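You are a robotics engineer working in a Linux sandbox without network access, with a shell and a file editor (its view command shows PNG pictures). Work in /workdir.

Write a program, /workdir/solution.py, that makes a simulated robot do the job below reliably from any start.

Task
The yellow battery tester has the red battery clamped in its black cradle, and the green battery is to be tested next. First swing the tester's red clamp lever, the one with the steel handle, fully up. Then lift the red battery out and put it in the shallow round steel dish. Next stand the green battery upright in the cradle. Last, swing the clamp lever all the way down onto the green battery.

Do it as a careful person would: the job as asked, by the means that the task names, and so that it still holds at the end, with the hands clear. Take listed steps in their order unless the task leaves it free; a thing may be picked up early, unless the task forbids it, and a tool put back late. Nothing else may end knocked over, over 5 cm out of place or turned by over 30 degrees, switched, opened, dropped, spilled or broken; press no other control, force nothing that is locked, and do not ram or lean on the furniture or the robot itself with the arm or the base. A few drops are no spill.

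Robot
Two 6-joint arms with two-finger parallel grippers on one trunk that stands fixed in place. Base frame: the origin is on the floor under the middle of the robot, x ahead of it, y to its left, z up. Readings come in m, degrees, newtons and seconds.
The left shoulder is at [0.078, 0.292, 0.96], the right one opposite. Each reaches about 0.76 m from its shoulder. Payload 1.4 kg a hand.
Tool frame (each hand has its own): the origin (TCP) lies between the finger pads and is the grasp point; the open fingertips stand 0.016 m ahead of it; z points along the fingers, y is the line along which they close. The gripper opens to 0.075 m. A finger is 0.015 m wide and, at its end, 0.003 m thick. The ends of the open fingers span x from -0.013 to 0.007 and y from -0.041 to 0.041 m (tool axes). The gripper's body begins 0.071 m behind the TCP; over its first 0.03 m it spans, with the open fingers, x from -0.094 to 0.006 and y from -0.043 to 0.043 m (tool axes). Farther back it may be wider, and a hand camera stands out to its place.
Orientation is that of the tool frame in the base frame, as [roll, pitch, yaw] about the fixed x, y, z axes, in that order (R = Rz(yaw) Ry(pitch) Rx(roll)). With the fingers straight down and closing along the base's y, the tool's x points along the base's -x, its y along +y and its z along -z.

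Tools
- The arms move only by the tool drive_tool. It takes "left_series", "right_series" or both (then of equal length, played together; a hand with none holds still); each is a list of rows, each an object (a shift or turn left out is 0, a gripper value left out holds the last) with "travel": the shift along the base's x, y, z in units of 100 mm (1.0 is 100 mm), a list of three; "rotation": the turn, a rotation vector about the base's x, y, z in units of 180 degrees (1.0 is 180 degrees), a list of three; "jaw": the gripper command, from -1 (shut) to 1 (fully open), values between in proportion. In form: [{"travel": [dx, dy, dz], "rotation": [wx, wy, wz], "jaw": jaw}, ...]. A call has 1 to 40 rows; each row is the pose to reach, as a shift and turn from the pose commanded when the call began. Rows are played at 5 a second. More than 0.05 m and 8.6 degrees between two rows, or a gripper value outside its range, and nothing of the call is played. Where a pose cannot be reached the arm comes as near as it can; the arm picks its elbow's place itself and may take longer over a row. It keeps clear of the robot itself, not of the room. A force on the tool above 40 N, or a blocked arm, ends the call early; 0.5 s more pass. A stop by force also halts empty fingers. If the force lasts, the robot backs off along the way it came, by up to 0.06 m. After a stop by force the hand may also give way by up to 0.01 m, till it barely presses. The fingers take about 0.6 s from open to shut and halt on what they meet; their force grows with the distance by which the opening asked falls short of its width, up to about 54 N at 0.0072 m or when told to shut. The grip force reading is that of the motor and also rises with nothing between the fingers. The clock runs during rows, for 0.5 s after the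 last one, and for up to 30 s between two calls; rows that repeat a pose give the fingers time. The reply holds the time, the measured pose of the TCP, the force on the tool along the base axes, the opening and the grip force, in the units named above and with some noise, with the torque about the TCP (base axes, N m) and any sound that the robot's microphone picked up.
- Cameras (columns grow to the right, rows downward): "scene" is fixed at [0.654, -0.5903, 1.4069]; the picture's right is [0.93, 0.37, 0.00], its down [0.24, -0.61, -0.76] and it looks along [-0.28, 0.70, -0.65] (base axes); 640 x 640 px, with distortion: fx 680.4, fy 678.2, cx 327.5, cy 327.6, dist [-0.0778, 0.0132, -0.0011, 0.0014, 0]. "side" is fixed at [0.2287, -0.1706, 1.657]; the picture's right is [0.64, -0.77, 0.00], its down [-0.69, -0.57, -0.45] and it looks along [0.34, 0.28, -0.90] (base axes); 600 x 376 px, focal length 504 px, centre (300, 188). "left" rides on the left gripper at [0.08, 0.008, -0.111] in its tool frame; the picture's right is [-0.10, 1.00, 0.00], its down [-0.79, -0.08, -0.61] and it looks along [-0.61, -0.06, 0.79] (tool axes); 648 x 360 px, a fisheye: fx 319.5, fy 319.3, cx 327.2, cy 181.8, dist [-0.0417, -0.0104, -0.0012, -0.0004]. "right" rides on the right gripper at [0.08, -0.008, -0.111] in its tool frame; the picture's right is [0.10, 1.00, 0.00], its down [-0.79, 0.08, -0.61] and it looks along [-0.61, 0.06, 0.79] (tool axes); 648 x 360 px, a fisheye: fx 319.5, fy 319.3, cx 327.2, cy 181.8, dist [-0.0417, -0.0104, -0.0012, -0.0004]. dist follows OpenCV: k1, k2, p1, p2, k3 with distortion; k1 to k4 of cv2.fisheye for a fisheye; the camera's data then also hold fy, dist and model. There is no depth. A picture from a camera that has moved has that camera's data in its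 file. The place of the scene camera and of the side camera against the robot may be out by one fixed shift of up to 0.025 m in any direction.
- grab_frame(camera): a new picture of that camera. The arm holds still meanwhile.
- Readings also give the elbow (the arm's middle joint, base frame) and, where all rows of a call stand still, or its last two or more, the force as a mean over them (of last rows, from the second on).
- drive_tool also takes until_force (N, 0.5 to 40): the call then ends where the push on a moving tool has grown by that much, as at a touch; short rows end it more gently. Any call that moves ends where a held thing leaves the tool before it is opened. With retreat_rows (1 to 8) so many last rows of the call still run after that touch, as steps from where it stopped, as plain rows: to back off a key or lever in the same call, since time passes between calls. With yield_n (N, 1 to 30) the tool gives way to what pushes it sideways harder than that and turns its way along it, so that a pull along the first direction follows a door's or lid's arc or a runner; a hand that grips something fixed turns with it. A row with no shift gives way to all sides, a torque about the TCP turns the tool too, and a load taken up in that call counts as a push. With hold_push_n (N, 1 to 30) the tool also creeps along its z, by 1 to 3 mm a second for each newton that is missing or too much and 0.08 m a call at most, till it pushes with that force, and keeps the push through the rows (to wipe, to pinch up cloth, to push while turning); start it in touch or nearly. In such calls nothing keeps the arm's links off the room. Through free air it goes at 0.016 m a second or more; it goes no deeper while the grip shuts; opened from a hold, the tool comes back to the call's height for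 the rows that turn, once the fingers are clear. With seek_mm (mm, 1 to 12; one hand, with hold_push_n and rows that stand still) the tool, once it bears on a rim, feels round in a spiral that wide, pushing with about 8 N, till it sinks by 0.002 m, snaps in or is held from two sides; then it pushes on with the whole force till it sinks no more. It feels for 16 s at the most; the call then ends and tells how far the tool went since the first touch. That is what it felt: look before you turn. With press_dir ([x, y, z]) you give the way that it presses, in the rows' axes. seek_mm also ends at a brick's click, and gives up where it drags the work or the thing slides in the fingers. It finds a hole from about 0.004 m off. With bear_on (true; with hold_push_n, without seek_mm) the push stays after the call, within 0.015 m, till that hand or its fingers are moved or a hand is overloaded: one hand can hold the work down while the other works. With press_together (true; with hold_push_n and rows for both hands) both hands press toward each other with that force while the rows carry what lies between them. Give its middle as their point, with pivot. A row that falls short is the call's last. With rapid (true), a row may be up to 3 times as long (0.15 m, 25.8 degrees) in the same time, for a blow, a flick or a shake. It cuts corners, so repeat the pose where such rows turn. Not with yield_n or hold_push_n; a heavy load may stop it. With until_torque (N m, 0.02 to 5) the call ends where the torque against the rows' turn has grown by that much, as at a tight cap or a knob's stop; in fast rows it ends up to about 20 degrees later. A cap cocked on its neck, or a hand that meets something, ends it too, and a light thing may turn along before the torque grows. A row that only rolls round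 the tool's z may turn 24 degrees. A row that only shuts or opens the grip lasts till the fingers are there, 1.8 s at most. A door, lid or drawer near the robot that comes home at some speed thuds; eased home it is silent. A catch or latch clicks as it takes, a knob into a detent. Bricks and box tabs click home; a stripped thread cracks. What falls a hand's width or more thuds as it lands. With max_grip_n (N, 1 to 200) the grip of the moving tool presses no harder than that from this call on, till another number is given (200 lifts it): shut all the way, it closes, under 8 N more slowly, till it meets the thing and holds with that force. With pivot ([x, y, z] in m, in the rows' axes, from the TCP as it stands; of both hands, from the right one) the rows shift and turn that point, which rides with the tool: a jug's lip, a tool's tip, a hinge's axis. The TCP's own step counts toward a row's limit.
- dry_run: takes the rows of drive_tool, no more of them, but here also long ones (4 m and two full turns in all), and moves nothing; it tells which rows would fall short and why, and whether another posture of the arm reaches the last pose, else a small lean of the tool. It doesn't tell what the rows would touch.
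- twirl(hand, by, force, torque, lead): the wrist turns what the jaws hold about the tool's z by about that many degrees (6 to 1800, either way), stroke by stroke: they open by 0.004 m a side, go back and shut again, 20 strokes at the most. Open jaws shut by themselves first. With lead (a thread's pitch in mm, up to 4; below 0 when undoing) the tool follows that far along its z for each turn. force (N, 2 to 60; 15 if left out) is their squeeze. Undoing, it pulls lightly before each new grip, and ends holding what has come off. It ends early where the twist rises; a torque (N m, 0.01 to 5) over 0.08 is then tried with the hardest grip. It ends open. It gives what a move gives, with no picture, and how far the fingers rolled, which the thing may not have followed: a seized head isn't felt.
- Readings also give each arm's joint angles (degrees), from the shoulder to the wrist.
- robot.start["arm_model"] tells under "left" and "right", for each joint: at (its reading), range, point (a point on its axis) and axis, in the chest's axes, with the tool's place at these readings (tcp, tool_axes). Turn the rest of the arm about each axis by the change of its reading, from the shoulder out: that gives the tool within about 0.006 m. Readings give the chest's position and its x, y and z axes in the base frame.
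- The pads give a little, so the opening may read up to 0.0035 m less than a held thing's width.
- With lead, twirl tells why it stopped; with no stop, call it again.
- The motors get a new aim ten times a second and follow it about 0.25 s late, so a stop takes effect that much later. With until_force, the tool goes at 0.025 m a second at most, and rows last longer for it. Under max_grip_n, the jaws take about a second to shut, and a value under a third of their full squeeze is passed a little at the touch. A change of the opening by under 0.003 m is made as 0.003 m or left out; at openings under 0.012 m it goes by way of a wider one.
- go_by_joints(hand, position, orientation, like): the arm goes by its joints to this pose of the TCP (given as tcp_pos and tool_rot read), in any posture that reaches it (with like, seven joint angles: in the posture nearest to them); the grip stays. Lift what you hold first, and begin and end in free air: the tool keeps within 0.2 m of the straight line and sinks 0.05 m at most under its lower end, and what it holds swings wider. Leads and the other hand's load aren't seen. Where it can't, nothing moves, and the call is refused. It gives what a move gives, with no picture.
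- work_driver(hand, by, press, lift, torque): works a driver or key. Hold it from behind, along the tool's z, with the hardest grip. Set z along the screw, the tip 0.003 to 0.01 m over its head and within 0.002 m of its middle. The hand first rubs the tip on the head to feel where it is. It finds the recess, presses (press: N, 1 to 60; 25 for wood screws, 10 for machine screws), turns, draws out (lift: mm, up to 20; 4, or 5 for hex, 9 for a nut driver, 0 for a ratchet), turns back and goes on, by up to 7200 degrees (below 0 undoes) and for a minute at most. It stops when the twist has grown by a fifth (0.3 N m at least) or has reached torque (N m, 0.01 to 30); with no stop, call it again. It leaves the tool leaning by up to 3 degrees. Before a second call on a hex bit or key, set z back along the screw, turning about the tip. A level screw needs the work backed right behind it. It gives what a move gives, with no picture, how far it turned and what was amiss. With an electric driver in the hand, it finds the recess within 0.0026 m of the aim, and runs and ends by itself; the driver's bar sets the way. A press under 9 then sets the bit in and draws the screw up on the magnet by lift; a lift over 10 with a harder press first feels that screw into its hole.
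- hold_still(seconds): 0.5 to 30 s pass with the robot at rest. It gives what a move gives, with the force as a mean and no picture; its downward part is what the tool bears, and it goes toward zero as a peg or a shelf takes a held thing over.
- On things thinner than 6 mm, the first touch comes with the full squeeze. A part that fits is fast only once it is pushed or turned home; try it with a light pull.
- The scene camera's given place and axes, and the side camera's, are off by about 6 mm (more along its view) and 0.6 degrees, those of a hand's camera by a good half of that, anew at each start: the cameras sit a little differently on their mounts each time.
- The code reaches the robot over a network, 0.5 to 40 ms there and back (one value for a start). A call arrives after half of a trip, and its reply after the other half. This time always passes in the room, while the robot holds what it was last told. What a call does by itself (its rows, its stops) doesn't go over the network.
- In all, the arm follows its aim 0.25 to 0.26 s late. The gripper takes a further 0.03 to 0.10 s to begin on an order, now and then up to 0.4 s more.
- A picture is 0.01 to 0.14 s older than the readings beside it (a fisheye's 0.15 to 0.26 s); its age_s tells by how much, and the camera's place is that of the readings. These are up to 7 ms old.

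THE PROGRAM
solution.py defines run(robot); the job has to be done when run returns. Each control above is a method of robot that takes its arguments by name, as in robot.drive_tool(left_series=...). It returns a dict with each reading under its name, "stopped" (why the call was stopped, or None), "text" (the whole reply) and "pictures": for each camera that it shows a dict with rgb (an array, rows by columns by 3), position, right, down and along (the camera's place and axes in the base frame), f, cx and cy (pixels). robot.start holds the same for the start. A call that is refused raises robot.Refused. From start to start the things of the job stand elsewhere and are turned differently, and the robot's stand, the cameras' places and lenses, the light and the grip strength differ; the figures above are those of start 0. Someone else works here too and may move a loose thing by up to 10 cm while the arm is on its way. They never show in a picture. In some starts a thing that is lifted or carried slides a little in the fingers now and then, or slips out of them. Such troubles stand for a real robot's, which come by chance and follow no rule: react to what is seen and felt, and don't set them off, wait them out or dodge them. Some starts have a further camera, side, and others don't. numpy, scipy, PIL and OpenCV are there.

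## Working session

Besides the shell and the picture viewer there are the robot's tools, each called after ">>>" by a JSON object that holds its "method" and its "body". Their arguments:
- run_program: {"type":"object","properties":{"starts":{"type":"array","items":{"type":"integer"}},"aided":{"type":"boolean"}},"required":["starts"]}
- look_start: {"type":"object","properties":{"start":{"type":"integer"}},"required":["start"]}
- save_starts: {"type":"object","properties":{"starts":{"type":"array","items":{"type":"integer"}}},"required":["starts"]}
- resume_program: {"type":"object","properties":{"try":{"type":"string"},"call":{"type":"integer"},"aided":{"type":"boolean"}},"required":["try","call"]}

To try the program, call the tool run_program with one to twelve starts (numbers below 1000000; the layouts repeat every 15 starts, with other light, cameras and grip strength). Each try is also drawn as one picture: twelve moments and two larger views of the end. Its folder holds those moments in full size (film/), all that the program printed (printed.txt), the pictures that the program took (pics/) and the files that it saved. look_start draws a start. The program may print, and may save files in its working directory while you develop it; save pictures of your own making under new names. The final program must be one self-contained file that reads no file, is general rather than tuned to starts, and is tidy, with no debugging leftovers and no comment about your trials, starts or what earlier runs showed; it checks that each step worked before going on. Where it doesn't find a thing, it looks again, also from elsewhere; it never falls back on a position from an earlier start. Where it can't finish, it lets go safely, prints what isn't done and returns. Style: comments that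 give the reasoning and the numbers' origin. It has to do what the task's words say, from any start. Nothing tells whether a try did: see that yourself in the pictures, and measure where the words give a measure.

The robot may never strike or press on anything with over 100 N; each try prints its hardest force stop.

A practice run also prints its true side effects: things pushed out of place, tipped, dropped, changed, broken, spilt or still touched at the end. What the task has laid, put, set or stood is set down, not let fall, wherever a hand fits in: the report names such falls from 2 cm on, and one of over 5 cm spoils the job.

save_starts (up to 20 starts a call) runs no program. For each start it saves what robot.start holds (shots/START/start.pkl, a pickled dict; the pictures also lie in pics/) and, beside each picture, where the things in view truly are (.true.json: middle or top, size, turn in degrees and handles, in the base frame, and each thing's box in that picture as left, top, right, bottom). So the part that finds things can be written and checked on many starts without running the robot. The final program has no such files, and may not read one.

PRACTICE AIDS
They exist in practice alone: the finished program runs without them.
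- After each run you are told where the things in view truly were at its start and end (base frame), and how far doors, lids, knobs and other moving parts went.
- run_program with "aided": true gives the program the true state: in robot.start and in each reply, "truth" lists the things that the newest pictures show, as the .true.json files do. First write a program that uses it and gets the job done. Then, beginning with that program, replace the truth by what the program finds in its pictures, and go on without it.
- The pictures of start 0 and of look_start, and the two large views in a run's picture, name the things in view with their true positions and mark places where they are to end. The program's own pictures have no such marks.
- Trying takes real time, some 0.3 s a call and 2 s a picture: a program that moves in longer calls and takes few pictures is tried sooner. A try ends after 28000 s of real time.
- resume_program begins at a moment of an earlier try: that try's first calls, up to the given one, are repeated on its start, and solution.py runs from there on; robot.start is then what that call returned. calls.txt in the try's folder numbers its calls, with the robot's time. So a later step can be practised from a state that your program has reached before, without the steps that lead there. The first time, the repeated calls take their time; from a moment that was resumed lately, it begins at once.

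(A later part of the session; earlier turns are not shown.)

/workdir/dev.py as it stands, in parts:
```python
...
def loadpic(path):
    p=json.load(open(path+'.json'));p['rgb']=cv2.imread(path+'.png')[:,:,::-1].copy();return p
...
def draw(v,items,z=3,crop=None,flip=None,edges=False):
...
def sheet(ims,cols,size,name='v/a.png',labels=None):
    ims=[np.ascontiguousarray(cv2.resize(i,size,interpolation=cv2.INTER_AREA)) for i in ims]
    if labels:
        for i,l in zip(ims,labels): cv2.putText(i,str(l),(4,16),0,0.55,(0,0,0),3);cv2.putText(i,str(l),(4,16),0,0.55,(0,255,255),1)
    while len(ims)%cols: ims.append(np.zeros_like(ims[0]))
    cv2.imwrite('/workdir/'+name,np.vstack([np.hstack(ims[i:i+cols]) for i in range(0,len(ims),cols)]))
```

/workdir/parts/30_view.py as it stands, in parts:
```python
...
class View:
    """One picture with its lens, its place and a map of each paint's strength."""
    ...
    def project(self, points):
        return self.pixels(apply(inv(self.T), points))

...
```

View /workdir/runs/034_start228/film.png

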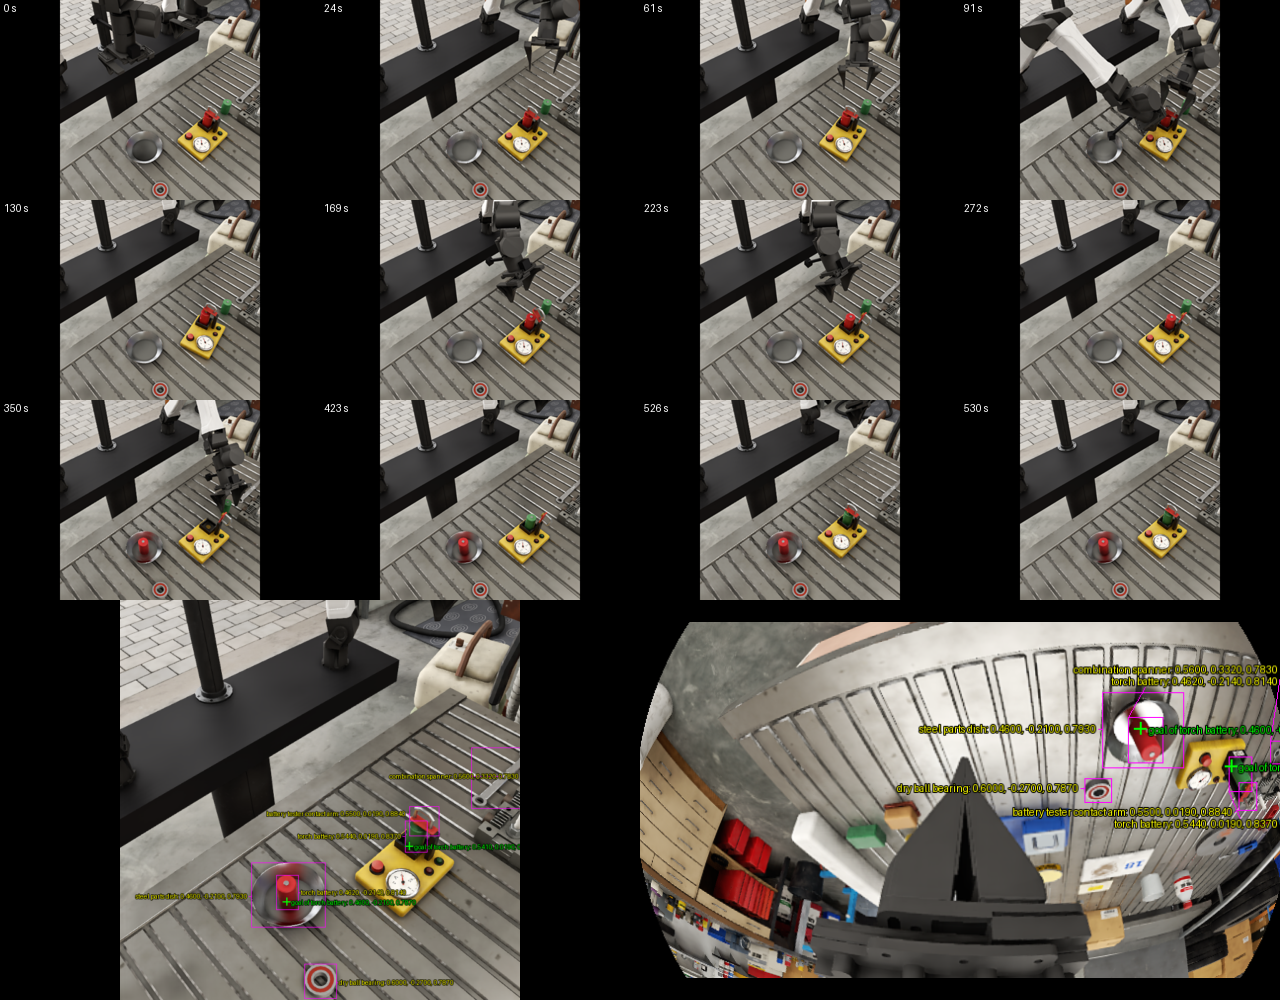

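>>> {"method": "run_program", "body": {"starts": [237,238,239,240,242,243,249,253]}}

```text
start 237: the program ran to its end; ended at 481 s after 206 calls; force stops 0; side effects: none; picture: runs/035_start237/film.png
truly, at the start (base frame, m): battery tester contact arm middle [0.509, 0.095, 0.884], turned to 1.2 degrees (shut 0.0, open 100.0); torch battery middle [0.499, 0.095, 0.837], turned -90.0 degrees; steel parts dish middle [0.409, -0.262, 0.793], turned 24.0 degrees; torch battery middle [0.471, 0.244, 0.81], turned 63.0 degrees; battery tester cradle top [0.5, 0.095, 0.807], turned -90.0 degrees; battery tester test button middle [0.487, 0.011, 0.811], slid to -0.0 (shut 0.0, open 0.005); battery tester middle [0.521, 0.051, 0.826], turned -90.0 degrees; dry ball bearing middle [0.55, -0.186, 0.787], turned -90.0 degrees; new spark plug middle [0.61, 0.259, 0.829], turned -90.0 degrees; combination spanner middle [0.51, 0.416, 0.783], turned -90.0 degrees; cylinder head middle [0.61, 0.304, 0.799], turned -90.0 degrees; old spark plug middle [0.61, 0.349, 0.829], turned -90.0 degrees
truly, at the end (base frame, m): battery tester contact arm middle [0.512, 0.097, 0.884], turned to 1.2 degrees (shut 0.0, open 100.0); torch battery middle [0.417, -0.261, 0.8], turned -177.0 degrees; steel parts dish middle [0.409, -0.262, 0.793], turned 24.0 degrees; torch battery middle [0.505, 0.097, 0.837], turned 78.0 degrees; battery tester cradle top [0.503, 0.097, 0.807], turned -91.0 degrees; combination spanner middle [0.51, 0.416, 0.783], turned -90.0 degrees; sanding block middle [0.54, -0.58, 0.797], turned -90.0 degrees; old spark plug middle [0.61, 0.349, 0.829], turned -90.0 degrees; bearing packer lever middle [0.648, -0.391, 0.876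], turned to -0.0 degrees (shut 0.0, open 14.0); dry ball bearing middle [0.55, -0.186, 0.787], turned -90.0 degrees; new spark plug middle [0.61, 0.259, 0.829], turned -90.0 degrees; cylinder head middle [0.61, 0.304, 0.799], turned -90.0 degrees; socket middle [0.63, 0.46, 0.797], turned -90.0 degrees
truly, parts that move: battery tester contact arm turns from 0 (shut) to 100 (open) degrees: 1.2 at the start, 0.9 to 100 on the way, 1.2 at the end; battery tester test button slides from 0 (shut) to 5 (open) mm: -0 at the start, -0 to -0 on the way, -0 at the end; bearing packer lever turns from 0 (shut) to 14 (open) degrees: -0 at the start, -0 to -0 on the way, -0 at the end; bearing packer lid turns from 0 (shut) to 100 (open) degrees: -0 at the start, -0 to -0 on the way, -0 at the end
Step: swing the lever up
Step: swing the lever up
Step: put the red battery in the dish
Trouble: the red battery left the fingers
Step: put the red battery in the dish
Step: stand the green battery in the cradle
Step: swing the lever down
Done: the red battery is in the dish, and the green one is clamped in the cradle.

start 238: the program ran to its end; ended at 466 s after 216 calls; force stops 0; side effects: none; picture: runs/035_start238/film.png
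truly, at the start (base frame, m): battery tester contact arm middle [0.609, 0.111, 0.884], turned to 1.2 degrees (shut 0.0, open 100.0); torch battery middle [0.599, 0.111, 0.837], turned -90.0 degrees; steel parts dish middle [0.51, -0.11, 0.793], turned -90.0 degrees; torch battery middle [0.6, 0.23, 0.81], turned -90.0 degrees; battery tester cradle top [0.599, 0.111, 0.807], turned -90.0 degrees; dry ball bearing middle [0.65, -0.17, 0.787], turned -90.0 degrees; sanding block middle [0.64, -0.53, 0.797], turned -90.0 degrees; bearing packer lid middle [0.746, -0.275, 0.827], turned to -0.0 degrees (shut 0.0, open 100.0); bearing packer lever middle [0.748, -0.375, 0.876], turned to -0.0 degrees (shut 0.0, open 14.0); bearing packer middle [0.77, -0.32, 0.809], turned -90.0 degrees; battery tester test button middle [0.587, 0.027, 0.811], slid to -0.0 (shut 0.0, open 0.005); polishing pad middle [0.75, -0.53, 0.794]; battery tester middle [0.62, 0.067, 0.826], turned -90.0 degrees
truly, at the end (base frame, m): battery tester contact arm middle [0.613, 0.115, 0.884], turned to 1.2 degrees (shut 0.0, open 100.0); torch battery middle [0.513, -0.109, 0.814], turned -131.0 degrees; steel parts dish middle [0.51, -0.11, 0.793], turned -90.0 degrees; torch battery middle [0.607, 0.116, 0.837], turned -90.0 degrees; battery tester cradle top [0.604, 0.115, 0.807], turned -90.0 degrees; combination spanner middle [0.61, 0.432, 0.783], turned -90.0 degrees
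truly, parts that move: battery tester contact arm turns from 0 (shut) to 100 (open) degrees: 1.2 at the start, 1.1 to 100 on the way, 1.2 at the end; bearing packer lid turns from 0 (shut) to 100 (open) degrees: -0 at the start, -0 to -0 on the way, -0 at the end; bearing packer lever turns from 0 (shut) to 14 (open) degrees: -0 at the start, -0 to -0 on the way, -0 at the end; battery tester test button slides from 0 (shut) to 5 (open) mm: -0 at the start, -0 to -0 on the way, -0 at the end
Step: swing the lever up
Step: swing the lever up
Step: put the red battery in the dish
Step: stand the green battery in the cradle
Step: swing the lever down
Done: the red battery is in the dish, and the green one is clamped in the cradle.

start 239: the program ran to its end; ended at 482 s after 213 calls; force stops 0; side effects: none; picture: runs/035_start239/film.png
truly, at the start (base frame, m): battery tester contact arm middle [0.609, 0.061, 0.884], turned to 1.2 degrees (shut 0.0, open 100.0); torch battery middle [0.599, 0.061, 0.837], turned -90.0 degrees; steel parts dish middle [0.51, -0.16, 0.793], turned -90.0 degrees; torch battery middle [0.6, 0.18, 0.81], turned -90.0 degrees; battery tester cradle top [0.599, 0.061, 0.807], turned -90.0 degrees; battery tester test button middle [0.587, -0.023, 0.811], slid to -0.0 (shut 0.0, open 0.005); battery tester middle [0.62, 0.017, 0.826], turned -90.0 degrees
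truly, at the end (base frame, m): battery tester contact arm middle [0.62, 0.063, 0.884], turned to 1.2 degrees (shut 0.0, open 100.0); torch battery middle [0.516, -0.167, 0.814], turned -128.0 degrees; steel parts dish middle [0.51, -0.16, 0.793], turned -90.0 degrees; torch battery middle [0.613, 0.061, 0.837], turned -95.0 degrees; battery tester cradle top [0.611, 0.063, 0.807], turned -91.0 degrees; combination spanner middle [0.61, 0.382, 0.783], turned -90.0 degrees
truly, parts that move: battery tester contact arm turns from 0 (shut) to 100 (open) degrees: 1.2 at the start, 1.1 to 100 on the way, 1.2 at the end; battery tester test button slides from 0 (shut) to 5 (open) mm: -0 at the start, -0 to -0 on the way, -0 at the end; bearing packer lid turns from 0 (shut) to 100 (open) degrees: -0 at the start, -0 to -0 on the way, -0 at the end; bearing packer lever turns from 0 (shut) to 14 (open) degrees: -0 at the start, -0 to -0 on the way, -0 at the end
Step: swing the lever up
Step: swing the lever up
Step: put the red battery in the dish
Step: stand the green battery in the cradle
Step: swing the lever down
Done: the red battery is in the dish, and the green one is clamped in the cradle.

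start 240: the program ran to its end; ended at 502 s after 231 calls; force stops 0; side effects: none; picture: runs/035_start240/film.png
truly, at the start (base frame, m): battery tester contact arm middle [0.609, 0.074, 0.884], turned to 1.2 degrees (shut 0.0, open 100.0); torch battery middle [0.6, 0.074, 0.837], turned -90.0 degrees; steel parts dish middle [0.511, -0.183, 0.793], turned -167.0 degrees; torch battery middle [0.601, 0.168, 0.81], turned -99.0 degrees; battery tester cradle top [0.6, 0.074, 0.807], turned -90.0 degrees; battery tester test button middle [0.587, -0.01, 0.811], slid to -0.0 (shut 0.0, open 0.005); battery tester middle [0.621, 0.03, 0.826], turned -90.0 degrees
truly, at the end (base frame, m): battery tester contact arm middle [0.605, 0.08, 0.884], turned to 1.2 degrees (shut 0.0, open 100.0); torch battery middle [0.52, -0.18, 0.814], turned -94.0 degrees; steel parts dish middle [0.511, -0.183, 0.793], turned -167.0 degrees; torch battery middle [0.599, 0.079, 0.837], turned -93.0 degrees; battery tester cradle top [0.596, 0.08, 0.807], turned -89.0 degrees; combination spanner middle [0.61, 0.395, 0.783], turned -90.0 degrees
truly, parts that move: battery tester contact arm turns from 0 (shut) to 100 (open) degrees: 1.2 at the start, 0.9 to 100 on the way, 1.2 at the end; battery tester test button slides from 0 (shut) to 5 (open) mm: -0 at the start, -0 to -0 on the way, -0 at the end; bearing packer lid turns from 0 (shut) to 100 (open) degrees: -0 at the start, -0 to -0 on the way, -0 at the end; bearing packer lever turns from 0 (shut) to 14 (open) degrees: -0 at the start, -0 to -0 on the way, -0 at the end
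Step: swing the lever up
Step: swing the lever up
Step: put the red battery in the dish
Step: stand the green battery in the cradle
Step: swing the lever down
Done: the red battery is in the dish, and the green one is clamped in the cradle.

start 242: the program ran to its end; ended at 605 s after 272 calls; force stops 0; side effects: none; picture: runs/035_start242/film.png
truly, at the start (base frame, m): battery tester contact arm middle [0.559, -0.039, 0.884], turned to 1.2 degrees (shut 0.0, open 100.0); torch battery middle [0.549, -0.039, 0.837], turned -90.0 degrees; steel parts dish middle [0.46, -0.26, 0.793], turned -90.0 degrees; torch battery middle [0.55, 0.08, 0.81], turned -90.0 degrees; battery tester cradle top [0.549, -0.039, 0.807], turned -90.0 degrees; battery tester test button middle [0.537, -0.123, 0.811], slid to -0.0 (shut 0.0, open 0.005); battery tester middle [0.57, -0.083, 0.826], turned -90.0 degrees; combination spanner middle [0.56, 0.282, 0.783], turned -90.0 degrees
truly, at the end (base frame, m): battery tester contact arm middle [0.555, -0.033, 0.884], turned to 1.2 degrees (shut 0.0, open 100.0); torch battery middle [0.457, -0.264, 0.8], turned -82.0 degrees; steel parts dish middle [0.46, -0.26, 0.793], turned -90.0 degrees; torch battery middle [0.548, -0.034, 0.837], turned -66.0 degrees; battery tester cradle top [0.546, -0.033, 0.807], turned -89.0 degrees; combination spanner middle [0.56, 0.282, 0.783], turned -90.0 degrees
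truly, parts that move: battery tester contact arm turns from 0 (shut) to 100 (open) degrees: 1.2 at the start, 1 to 100 on the way, 1.2 at the end; battery tester test button slides from 0 (shut) to 5 (open) mm: -0 at the start, -0 to -0 on the way, -0 at the end; bearing packer lid turns from 0 (shut) to 100 (open) degrees: -0 at the start, -0 to -0 on the way, -0 at the end; bearing packer lever turns from 0 (shut) to 14 (open) degrees: -0 at the start, -0 to -0 on the way, -0 at the end
Step: swing the lever up
Step: swing the lever up
Step: put the red battery in the dish
Trouble: the red battery left the fingers
Step: put the red battery in the dish
Step: stand the green battery in the cradle
Step: swing the lever down
Done: the red battery is in the dish, and the green one is clamped in the cradle.

start 243: the program ran to its end; ended at 497 s after 233 calls; force stops 0; side effects: none; picture: runs/035_start243/film.png
truly, at the start (base frame, m): battery tester contact arm middle [0.559, 0.011, 0.884], turned to 1.2 degrees (shut 0.0, open 100.0); torch battery middle [0.549, 0.011, 0.837], turned -90.0 degrees; steel parts dish middle [0.46, -0.21, 0.793], turned -90.0 degrees; torch battery middle [0.55, 0.13, 0.81], turned -90.0 degrees; battery tester cradle top [0.549, 0.011, 0.807], turned -90.0 degrees; battery tester test button middle [0.537, -0.073, 0.811], slid to -0.0 (shut 0.0, open 0.005); battery tester middle [0.57, -0.033, 0.826], turned -90.0 degrees; dry ball bearing middle [0.6, -0.27, 0.787], turned -90.0 degrees
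truly, at the end (base frame, m): battery tester contact arm middle [0.551, 0.016, 0.884], turned to 1.2 degrees (shut 0.0, open 100.0); torch battery middle [0.464, -0.207, 0.814], turned -143.0 degrees; steel parts dish middle [0.46, -0.21, 0.793], turned -90.0 degrees; torch battery middle [0.544, 0.016, 0.837], turned -68.0 degrees; battery tester cradle top [0.542, 0.016, 0.807], turned -90.0 degrees; combination spanner middle [0.56, 0.332, 0.783], turned -90.0 degrees; dry ball bearing middle [0.6, -0.27, 0.787], turned -90.0 degrees
truly, parts that move: battery tester contact arm turns from 0 (shut) to 100 (open) degrees: 1.2 at the start, 1.1 to 100 on the way, 1.2 at the end; battery tester test button slides from 0 (shut) to 5 (open) mm: -0 at the start, -0 to -0 on the way, -0 at the end; bearing packer lid turns from 0 (shut) to 100 (open) degrees: -0 at the start, -0 to -0 on the way, -0 at the end; bearing packer lever turns from 0 (shut) to 14 (open) degrees: -0 at the start, -0 to -0 on the way, -0 at the end
Step: swing the lever up
Step: swing the lever up
Step: put the red battery in the dish
Step: stand the green battery in the cradle
Step: swing the lever down
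Done: the red battery is in the dish, and the green one is clamped in the cradle.

start 249: the program ran to its end; ended at 426 s after 199 calls; force stops 0; side effects: none; picture: runs/035_start249/film.png
truly, at the start (base frame, m): battery tester contact arm middle [0.559, 0.161, 0.884], turned to 1.2 degrees (shut 0.0, open 100.0); torch battery middle [0.549, 0.161, 0.837], turned -90.0 degrees; steel parts dish middle [0.46, -0.06, 0.793], turned -90.0 degrees; torch battery middle [0.55, 0.28, 0.81], turned -90.0 degrees; battery tester cradle top [0.549, 0.161, 0.807], turned -90.0 degrees; sanding block middle [0.59, -0.48, 0.797], turned -90.0 degrees; dry ball bearing middle [0.6, -0.12, 0.787], turned -90.0 degrees; bearing packer lever middle [0.698, -0.325, 0.876], turned to -0.0 degrees (shut 0.0, open 14.0); bearing packer lid middle [0.696, -0.225, 0.827], turned to -0.0 degrees (shut 0.0, open 100.0); bearing packer middle [0.72, -0.27, 0.809], turned -90.0 degrees; battery tester test button middle [0.537, 0.077, 0.811], slid to -0.0 (shut 0.0, open 0.005); polishing pad middle [0.7, -0.48, 0.794]; battery tester middle [0.57, 0.117, 0.826], turned -90.0 degrees; scouring pad middle [0.65, -0.59, 0.795]; new spark plug middle [0.66, 0.325, 0.829], turned -90.0 degrees; combination spanner middle [0.56, 0.482, 0.783], turned -90.0 degrees
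truly, at the end (base frame, m): battery tester contact arm middle [0.557, 0.164, 0.884], turned to 1.2 degrees (shut 0.0, open 100.0); torch battery middle [0.465, -0.06, 0.814], turned -133.0 degrees; steel parts dish middle [0.46, -0.06, 0.793], turned -90.0 degrees; torch battery middle [0.55, 0.162, 0.837], turned -59.0 degrees; battery tester cradle top [0.548, 0.164, 0.807], turned -90.0 degrees; combination spanner middle [0.56, 0.482, 0.783], turned -90.0 degrees; sanding block middle [0.59, -0.48, 0.797], turned -90.0 degrees; old spark plug middle [0.66, 0.415, 0.829], turned -90.0 degrees
truly, parts that move: battery tester contact arm turns from 0 (shut) to 100 (open) degrees: 1.2 at the start, 1.1 to 100 on the way, 1.2 at the end; bearing packer lever turns from 0 (shut) to 14 (open) degrees: -0 at the start, -0 to -0 on the way, -0 at the end; bearing packer lid turns from 0 (shut) to 100 (open) degrees: -0 at the start, -0 to -0 on the way, -0 at the end; battery tester test button slides from 0 (shut) to 5 (open) mm: -0 at the start, -0 to -0 on the way, -0 at the end
Step: swing the lever up
Step: swing the lever up
Step: put the red battery in the dish
Step: stand the green battery in the cradle
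Step: swing the lever down
Done: the red battery is in the dish, and the green one is clamped in the cradle.

start 253: the program ran to its end; ended at 1751 s after 485 calls; force stops 0; side effects: test cell tipped; picture: runs/035_start253/film.png
truly, at the start (base frame, m): battery tester contact arm middle [0.609, 0.111, 0.884], turned to 1.2 degrees (shut 0.0, open 100.0); torch battery middle [0.599, 0.111, 0.837], turned -90.0 degrees; steel parts dish middle [0.51, -0.11, 0.793], turned -90.0 degrees; torch battery middle [0.6, 0.23, 0.81], turned -90.0 degrees; battery tester cradle top [0.599, 0.111, 0.807], turned -90.0 degrees; dry ball bearing middle [0.65, -0.17, 0.787], turned -90.0 degrees; sanding block middle [0.64, -0.53, 0.797], turned -90.0 degrees; bearing packer lid middle [0.746, -0.275, 0.827], turned to -0.0 degrees (shut 0.0, open 100.0); bearing packer lever middle [0.748, -0.375, 0.876], turned to -0.0 degrees (shut 0.0, open 14.0); bearing packer middle [0.77, -0.32, 0.809], turned -90.0 degrees; battery tester test button middle [0.587, 0.027, 0.811], slid to -0.0 (shut 0.0, open 0.005); battery tester middle [0.62, 0.067, 0.826], turned -90.0 degrees; polishing pad middle [0.75, -0.53, 0.794]
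truly, at the end (base frame, m): battery tester contact arm middle [0.65, 0.117, 0.901], turned to 99.3 degrees (shut 0.0, open 100.0); torch battery middle [0.515, -0.114, 0.814], turned -139.0 degrees; steel parts dish middle [0.51, -0.11, 0.793], turned -90.0 degrees; torch battery middle [0.602, 0.109, 0.832], turned -90.0 degrees; battery tester cradle top [0.599, 0.117, 0.807], turned -90.0 degrees; combination spanner middle [0.61, 0.432, 0.783], turned -90.0 degrees
truly, parts that move: battery tester contact arm turns from 0 (shut) to 100 (open) degrees: 1.2 at the start, 1.1 to 100 on the way, 99.3 at the end; bearing packer lid turns from 0 (shut) to 100 (open) degrees: -0 at the start, -0 to -0 on the way, -0 at the end; bearing packer lever turns from 0 (shut) to 14 (open) degrees: -0 at the start, -0 to -0 on the way, -0 at the end; battery tester test button slides from 0 (shut) to 5 (open) mm: -0 at the start, -0 to -0 on the way, -0 at the end
Step: swing the lever up
Step: swing the lever up
Step: put the red battery in the dish
Step: stand the green battery in the cradle
Trouble: the green battery left the fingers
Step: stand the green battery in the cradle
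Trouble: the green battery or its place isn't to be seen
Step: stand the green battery in the cradle
Trouble: the green battery or its place isn't to be seen
Step: stand the green battery in the cradle
Trouble: the green battery or its place isn't to be seen
Step: stand the green battery in the cradle
Trouble: the green battery or its place isn't to be seen
Step: stand the green battery in the cradle
Trouble: the green battery or its place isn't to be seen
Step: stand the green battery in the cradle
Trouble: the green battery or its place isn't to be seen
Step: stand the green battery in the cradle
Trouble: the green battery or its place isn't to be seen
Step: stand the green battery in the cradle
Trouble: the green battery or its place isn't to be seen
Step: stand the green battery in the cradle
Trouble: the green battery or its place isn't to be seen
Step: stand the green battery in the cradle
Trouble: the green battery or its place isn't to be seen
Step: stand the green battery in the cradle
Trouble: the green battery or its place isn't to be seen
Step: stand the green battery in the cradle
Trouble: the green battery or its place isn't to be seen
Step: stand the green battery in the cradle
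Trouble: the green battery or its place isn't to be seen
Step: stand the green battery in the cradle
Trouble: the green battery or its place isn't to be seen
Step: stand the green battery in the cradle
Trouble: the green battery or its place isn't to be seen
Step: stand the green battery in the cradle
Trouble: the green battery or its place isn't to be seen
Not done: stand the green battery in the cradle; swing the lever down
```

```bash
cd /workdir && mkdir -p old/v8 && cp solution.py parts/*.py old/v8/ && cmp solution.py runs/035_start253/solution.py && ls runs/035_start253/pics | grep png | sed -n 30,75p | tr '\n' ' '; cat t_lie.py; cat dev.py
```

```text
114_left.png 117_left.png 127_scene.png 128_left.png 130_scene.png 132_left.png 134_left.png 138_left.png 142_left.png 145_left.png 146_scene.png 160_scene.png 162_left.png 164_left.png 166_left.png 171_left.png 177_scene.png 178_side.png 180_left.png 184_right.png 187_left.png 191_right.png 195_left.png 198_right.png 201_scene.png 202_side.png 204_left.png 207_right.png 211_left.png 214_right.png 218_left.png 221_right.png 224_scene.png 225_side.png 227_left.png 230_right.png 234_left.png 237_right.png 241_left.png 244_right.png 246_scene.png 247_side.png 249_left.png 252_right.png 256_left.png 259_right.png # python t_lie.py paint N [layouts]: planning for fallen batteries with an ideal arm
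from t_plan import *
paint=sys.argv[1]
for s in (map(int,sys.argv[3:]) if sys.argv[3:] else range(15)):
  for seed in range(int(sys.argv[2])):
    j=fake(s);b=j.bench;rng=np.random.default_rng(seed+1000*s);b.angle=100;t0=time.time();out=[]
    dev.print=lambda *a:out.append(' '.join(map(str,a)))
    a,z=(b.cells['green'][:3,3],b.tester[:3,3]) if paint=='green' else (b.tester[:3,3],b.dish)
    for _ in range(999):
        p=a+(z-a)*rng.uniform()+rng.normal(0,.04,3);br=rng.uniform(-180,180);ax=turn('z',br)[:,0]
        on=TESTER[0].distance(apply(inv(b.tester),[[p[0],p[1],BENCH+.01]]))[0]<-.003
        T=cell_pose(np.r_[p[:2],BENCH+CELL_RADIUS+TESTER_TOP*on],ax)
        pts=np.vstack([apply(b.tester,x.cloud) for x in TESTER]+[DISH_WALL+b.dish])
        if CELL[paint][0].distance(apply(inv(T),pts)).min()>-.0005 and p[0]<b.tester[0,3]+.06 and apart(p,b.dish)>.07 and (paint=='green' or apart(p,b.cells['green'][:3,3])>.05): break
    if paint=='green': b.cells['red']=cell_pose(b.dish+(DISH_FLOOR+CELL_LENGTH/2)*UP,UP)
    b.cells[paint]=T
    td=j.to_do
    j.to_do=lambda:[x for x in td() if paint in x[0]] if len(out)<7 else []
    j.work()
    bad=[o for o in out if not o.startswith(('Step','Done'))]
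    print(s,seed,'T',b.tester[:2,3].round(2),'at',(T-b.tester)[:3,3].round(3),'%d'%br,*j.said[:4],'ms %.0f'%min([t[1] for t in j.trace]+[9]),bad[:1] or '',len(bad) or '','%.0fs'%(time.time()-t0),flush=True)
import glob,json,pickle,sys,os
for f in sorted(glob.glob('/workdir/parts/[0-8]*.py')): exec(compile(open(f).read(),f,'exec'))
np.set_printoptions(precision=4,suppress=True,linewidth=170)
def loadpic(path):
    p=json.load(open(path+'.json'));p['rgb']=cv2.imread(path+'.png')[:,:,::-1].copy();return p
def truth(s):
    T={}
    for f in glob.glob(f'/workdir/shots/{s%15}/pics/*.true.json'):
        for t in json.load(open(f))['things']:
            n=t['name']
            if n=='torch battery': n='red' if t['centre'][2]>0.82 else 'green'
            T[n]=np.array(t.get('centre',t.get('top')))
    return T
def draw(v,items,z=3,crop=None,flip=None,edges=False):
    im=cv2.resize(np.clip(v.rgb,0,255).astype(np.uint8)[:,:,::-1],None,fx=z,fy=z,interpolation=cv2.INTER_CUBIC)
    allp=[]
    for k,(solids,T) in enumerate(items):
        if edges:
            P,N,C=v.edges(solids,T,items[:k]+items[k+1:]); px=v.project(apply(T,P)) if len(P) else np.zeros((0,2))
        else:
            px=[v.outline(s,T,2.5) for s in solids]; px=np.vstack([l[3] for l in px if l is not None]+[np.zeros((0,2))])
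        allp.append(px)
        for p in px: cv2.circle(im,tuple(((p+.5)*z-.5).round().astype(int).tolist()),1,[(255,255,0),(255,0,255),(0,255,0)][k%3],-1)
    if crop=='auto':
        a=np.vstack(allp);c=(a.min(0)+a.max(0))/2;h=(a.max(0)-a.min(0)).max()/2+8;crop=(c[0]-h,c[1]-h,c[0]+h,c[1]+h)
    if crop is not None:
        x0,y0,x1,y1=[int(c*z) for c in crop];im=cv2.copyMakeBorder(im,900,900,900,900,cv2.BORDER_CONSTANT)[y0+900:y1+900,x0+900:x1+900]
    return im[::-1,::-1] if (v.fisheye if flip is None else flip) else im
def sheet(ims,cols,size,name='v/a.png',labels=None):
    ims=[np.ascontiguousarray(cv2.resize(i,size,interpolation=cv2.INTER_AREA)) for i in ims]
    if labels:
        for i,l in zip(ims,labels): cv2.putText(i,str(l),(4,16),0,0.55,(0,0,0),3);cv2.putText(i,str(l),(4,16),0,0.55,(0,255,255),1)
    while len(ims)%cols: ims.append(np.zeros_like(ims[0]))
    cv2.imwrite('/workdir/'+name,np.vstack([np.hstack(ims[i:i+cols]) for i in range(0,len(ims),cols)]))
```

View /workdir/runs/035_start253/film.png

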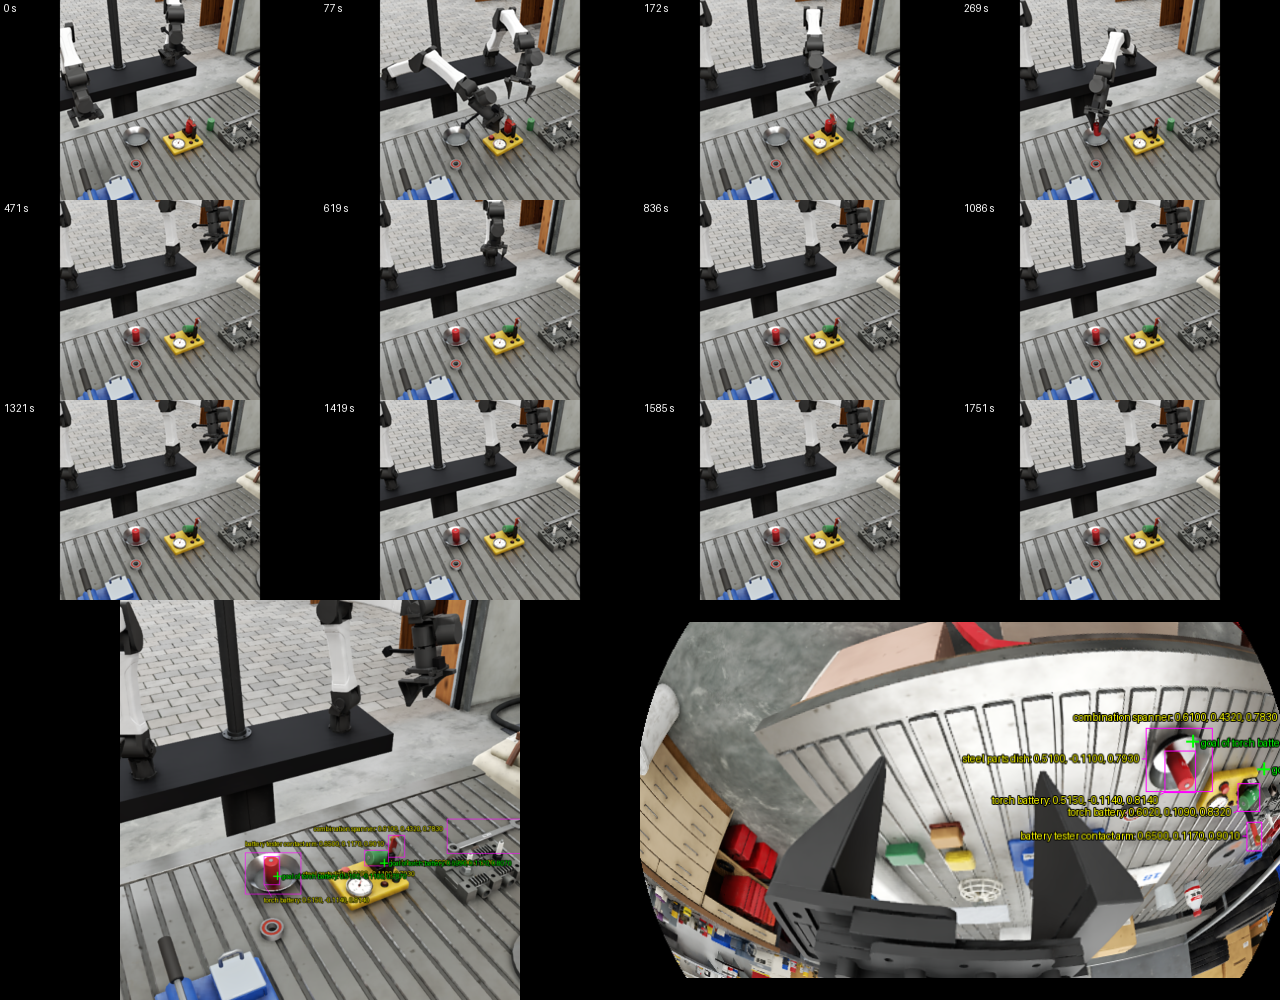

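```bash
cd /workdir && cat > t253.py <<'EOF'
from dev import *
r='runs/035_start253/pics/'
ims=[];fs=['166_left','171_left','177_scene','178_side','180_left','184_right','187_left','195_left']
for f in fs:
    v=View(loadpic(r+f),f.split('_')[1]); c=v.project(np.array([[.602,.109,.832]]))[0]; h=60 if 'left' not in f or f>'175' else 170
    ims.append(draw(v,[],4,crop=(c[0]-h,c[1]-h,c[0]+h,c[1]+h)))
sheet(ims,4,(400,400),labels=fs)
EOF
python t253.py; sed -n 150,178p runs/035_start253/calls.txt | cut -c1-100
```

```text
150 348.3 s drive_tool
151 355.4 s drive_tool
152 355.5 s grab_frame
153 361.4 s drive_tool
154 368.0 s drive_tool
155 368.0 s grab_frame
156 374.3 s drive_tool
157 380.8 s drive_tool
158 380.9 s grab_frame
159 387.1 s drive_tool
160 394.8 s drive_tool
161 394.8 s grab_frame
162 402.4 s drive_tool
163 410.4 s drive_tool
164 410.5 s grab_frame
165 417.6 s drive_tool
166 418.1 s grab_frame
167 421.1 s grab_frame
168 427.2 s drive_tool
169 427.2 s grab_frame
170 433.4 s drive_tool
171 439.9 s drive_tool
172 439.9 s grab_frame
173 445.4 s drive_tool
174 451.6 s drive_tool
175 451.6 s grab_frame
176 457.9 s drive_tool
177 464.3 s drive_tool
178 464.3 s grab_frame
```

View /workdir/v/a.png

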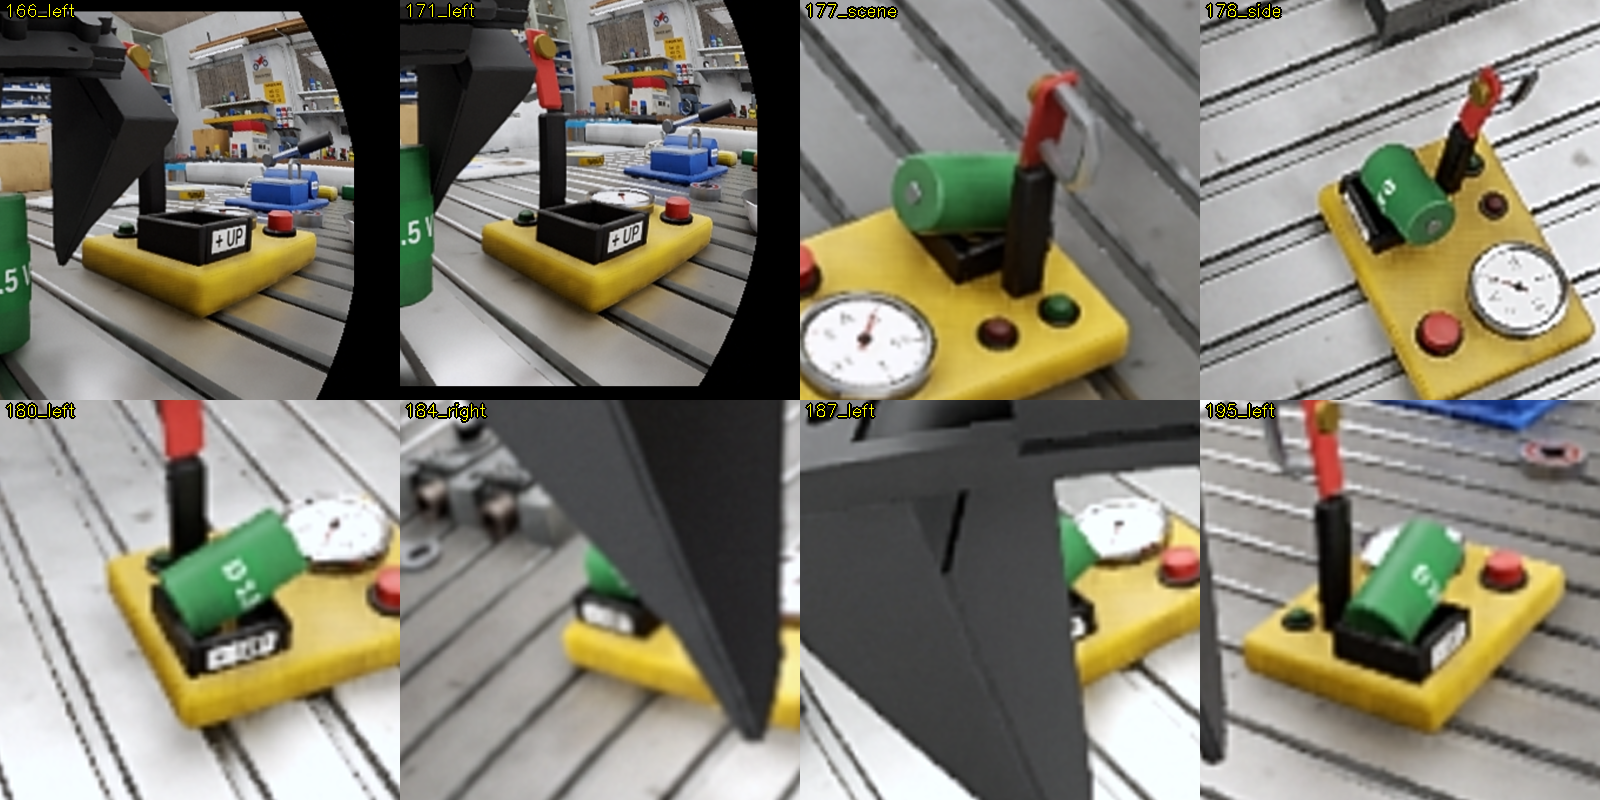

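```bash
cd /workdir && cat exp/e6.py; cat ed.py; cat t_surv.py; grep -n "find_cells" parts/*.py t_*.py; sed -n 1,60p t_plan.py
```

```text
# lets one battery go during its first carry, to practise the recovery
_ga = Spy.__getattr__
ST = {'done': False}
def ga(s, n):
    f = _ga(s, n)
    if n != 'drive_tool': return f
    def g(**k):
        j = JOB[0]
        if 'rng' not in ST:
            ST['rng'] = np.random.default_rng(int(1e4 * abs(s.start['left_tcp_pos'][0])) + int(s.start['pictures']['scene']['f'] * 10)); ST['paint'] = PAINT
        for h in j.hands:
            rows = k.get(h.side + '_series')
            if rows and h.carrying == ST['paint'] and not ST['done'] and ST.get('armed') and len(rows) > 6:
                ST['done'] = True; i = int(ST['rng'].uniform(0.1, 0.7) * len(rows))
                rows = [dict(r) for r in rows[:i + 1]]; rows += [dict(rows[-1], jaw=0.2)] * 3 + [dict(rows[-1], jaw=-1)] * 4
                k[h.side + '_series'] = rows; log('DROP')
                o = f(**k); h.reply = h.other.reply = o; h.command = h.arm.inverse([pose(h.arm.forward(np.array([ST['cmd']]))[0][0][:3, 3] + np.array(rows[-1]['travel']) / 10, spin(np.pi * np.array(rows[-1]['rotation'])) @ h.arm.forward(np.array([ST['cmd']]))[0][0][:3, :3])])[0][0]
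                return o
        return f(**k)
    return g
Spy.__getattr__ = ga
def arm(j, h, *a): ST['armed'] = bool(h.carrying); ST['cmd'] = h.command
wrapm(Job, 'travel', lambda *a: ST.update(armed=False), arm)
PAINT = "none"
def sub(p,a,b):
    s=open(p).read(); assert s.count(a)>=1,(p,a); open(p,'w').write(s.replace(a,b))
def cut(p,a,z,new):
    s=open(p).read(); i=s.index(a); j=s.index(z,i) if z else len(s); open(p,'w').write(s[:i]+new+s[j:])
G='parts/10_geom.py';S='parts/20_solid.py';V='parts/30_view.py';F='parts/40_find.py';J='parts/70_job.py';B='parts/60_bench.py';H='parts/50_hand.py';D='parts/95_dev.py'
# python t_surv.py FROM TO : first survey on saved starts, fixed cameras only; prints what is off
from dev import *
import dev
class Rb:
    Refused=KeyError
    def grab_frame(s,camera): s.used.append(camera); return s.start
for s in range(int(sys.argv[1]),int(sys.argv[2])):
  st=pickle.load(open(f'shots/{s}/start.pkl','rb'));tr=truth(s)
  for cams in (('scene','side'),('scene',)):
    if cams[-1] not in st['pictures']: print(s,'no side');continue
    rb=Rb();rb.used=[];rb.start=dict(st,pictures={k:v for k,v in st['pictures'].items() if k in cams+('left','right')})
    j=Job(rb);b=j.bench;more=[]
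    def av():
        for n in j.cameras: yield j.fixed_view(n)
        more.append('HANDS')
    j.all_views=av;j.face_lever=lambda **k:more.append('FACE') or True;j.park=lambda h:None
    try: j.survey()
    except Trouble as e: print(s,cams,e);continue
    W=pose(tr['battery tester cradle']-(0,0,.027));C=W@inv(b.tester)
    e=lambda p,q:None if p is None else round(1000*apart(apply(C,p),q))
    g=b.cells['green'];eg=e(None if g is None else g[:3,3],tr['green']);ed=e(b.dish,tr['steel parts dish'])
    bad=more or not b.seated('red') or eg is None or eg>8 or lean(g)>10 or ed is None or ed>8 or abs(b.angle-1.2)>2 or abs(bearing(b.tester[:3,0]))>2.5 or not all(h.mount_known for h in j.hands)
    if bad: print(s,cams,more,'yaw %.1f lev %.1f'%(bearing(b.tester[:3,0]),b.angle),'red',b.seated('red'),'green',eg,g is not None and round(lean(g)),'dish',ed,[h.mount_known for h in j.hands],np.round(st['pictures']['scene']['position'],2),flush=True)
print('end')
parts/40_find.py:90:def find_cells(view, paint, others):
parts/70_job.py:185:        candidates = find_cells(view, paint, others)
parts/70_job.py:655:        nearby = [fit for fit in find_cells(view, paint, others) if apart(fit[0][:3, 3], before[:3, 3]) < 0.15]
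parts/95_dev.py:63:_fc = find_cells
parts/95_dev.py:64:def find_cells(view, paint, others):
parts/95_dev.py:66:    log('     find_cells', view.camera, paint, [(rel(T[:3, 3]), round(T[2, 2], 2), round(m, 2)) for T, m in r]); return r
t_find.py:17:        g=find_cells(v,'green',oth);t2=time.time()
# planning test with an ideal arm and ideal sight
from dev import *
import time,copy
class Rb:
    Refused=KeyError
def fake(s,move=None,seed=0,lying=None):
    rb=Rb();rb.start=pickle.load(open(f'shots/{s}/start.pkl','rb'));tr=truth(s);rng=np.random.default_rng(seed)
    Hand.see=lambda *a:None
    j=Job(rb);b=j.bench;c=tr['battery tester cradle'];j.trace=[]
    b.tester=pose((c[0],c[1],BENCH));b.home=b.tester;b.angle=1.2;b.cells={'red':seat(b.tester),'green':cell_pose(np.r_[tr['green'][:2],BENCH+CELL_LENGTH/2],UP)};b.dish=np.r_[tr['steel parts dish'][:2],BENCH]
    b.spots=apply(b.tester,BEFORE_TESTER)
    if move:
        for _ in range(200):
            a=rng.uniform(0,6.28);d=rng.uniform(.04,.1)*np.array([np.cos(a),np.sin(a),0])
            g=b.cells['green'][:3,3]+d*(move=='green');di=b.dish+d*(move=='dish');T=shifted(b.tester,d*(move=='tester'))
            dist=lambda p:TESTER[0].distance(apply(inv(T),[[p[0],p[1],BENCH+.01]]))[0]
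            if dist(g)>.03 and dist(di)>.07 and apart(g,di)>.09 and di[0]>.27 and g[0]>.25: break
        b.move_tester(T);b.home=T;b.cells['green'][:3,3]=g;b.dish=di
    for h in j.hands:
        h.reply=dict(rb.start);h.located=True
        def mv(*w,h=h,step=.015,touching=False,push=None,torque=None,opening=None):
            ps=between(h.pose,w,step);sp=h.solve([h.pose]+ps)[1]
            if sp[1:].min()<min(sp[0],0)-1.5: raise Trouble('cannot reach '+' '.join(f.name for f in __import__('traceback').extract_stack()[-5:-1]))
            j.trace.append((h.side,h.spare(ps).min()))
            T=w[-1].copy()
            if h.carrying and touching: T[2,3]=max(T[2,3],h.floor)
            h.reply[h.side+'_tcp_pos']=T[:3,3];h.reply[h.side+'_tool_rot']=Rotation.from_matrix(T[:3,:3]).as_euler('xyz',degrees=True)
            if opening is not None:h.reply[h.side+'_opening']=opening
        def snd(steps,opening=None,h=h,**k):
            if opening is not None:h.reply[h.side+'_opening']=j.width if h.gripping else opening
        h.move=mv;h.send=snd
    j.survey=j.follow_tester=lambda:None;j.sight=lambda *a,**k:None;j.spot_lever=lambda v:(b.angle,1);j.check_grip=lambda *a:None
    j.track_cell=lambda *a:(None,True);dev.plus_end=lambda *a:1
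    pk=j.pick
    def pk2(h,paint,grip): j.width=width_in(inv(grip_pose(b.cells[paint],*grip))@b.cells[paint]);pk(h,paint,grip)
    j.pick=pk2;j.dish_moved=lambda *a:False
    pl=j.take_lever;ll=j.leave_lever;j.strokes=[];j.stiff=True
    def p2(p,T): j.width=p.width;j.g=p;pl(p,T);j.strokes.append('%s%d'%({PLATE:'P',HANDLE:'H',BOTH_LEGS:'S%d(%d,%d)/'%(bearing(T[:3,2])-bearing(b.tester[:3,0]),1000*(b.tester-b.home)[0,3],bearing(b.tester[:3,0]))}[p],180-lean(T)))
    def l3(t):
        if j.g is BOTH_LEGS: t=14 if t>0 else -20
        elif t: t=max(t,7-b.angle)
        ll(t);j.strokes[-1]+='>%d'%b.angle
    j.take_lever=p2;j.leave_lever=l3
    ht=j.hold_tester
    def h2(a): j.width=0;ht(a);T=j.right.pose;j.strokes.append('[%d/%d y%.0f]'%(180-lean(T),bearing(T[:3,2]),1000*(T-b.tester)[1,3]))
    j.hold_tester=h2
    lo=j.lower
    def l2(h,rest,*a): h.floor=rest[2,3];return lo(h,rest,*a)
    j.lower=l2
    j.fixed_view=j.hand_view=lambda *a:None
    cg=j.choose_grip;pa=j.put_aside
    def c2(*a):
        r=cg(*a);j.said.append('%s%d/%d'%(r[0].side[0],*r[1]));return r
    def a2(h):
        p=h.carrying;pa(h);j.said[-1]+='*(%.2f,%.2f,%d)'%(*(b.cells[p]-b.tester)[:2,3],bearing(b.cells[p][:3,2]))
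    j.choose_grip=c2;j.put_aside=a2;j.said=[]
    return j
import dev
if __name__=='__main__':
  move=sys.argv[1] if sys.argv[1]!='-' else None
```

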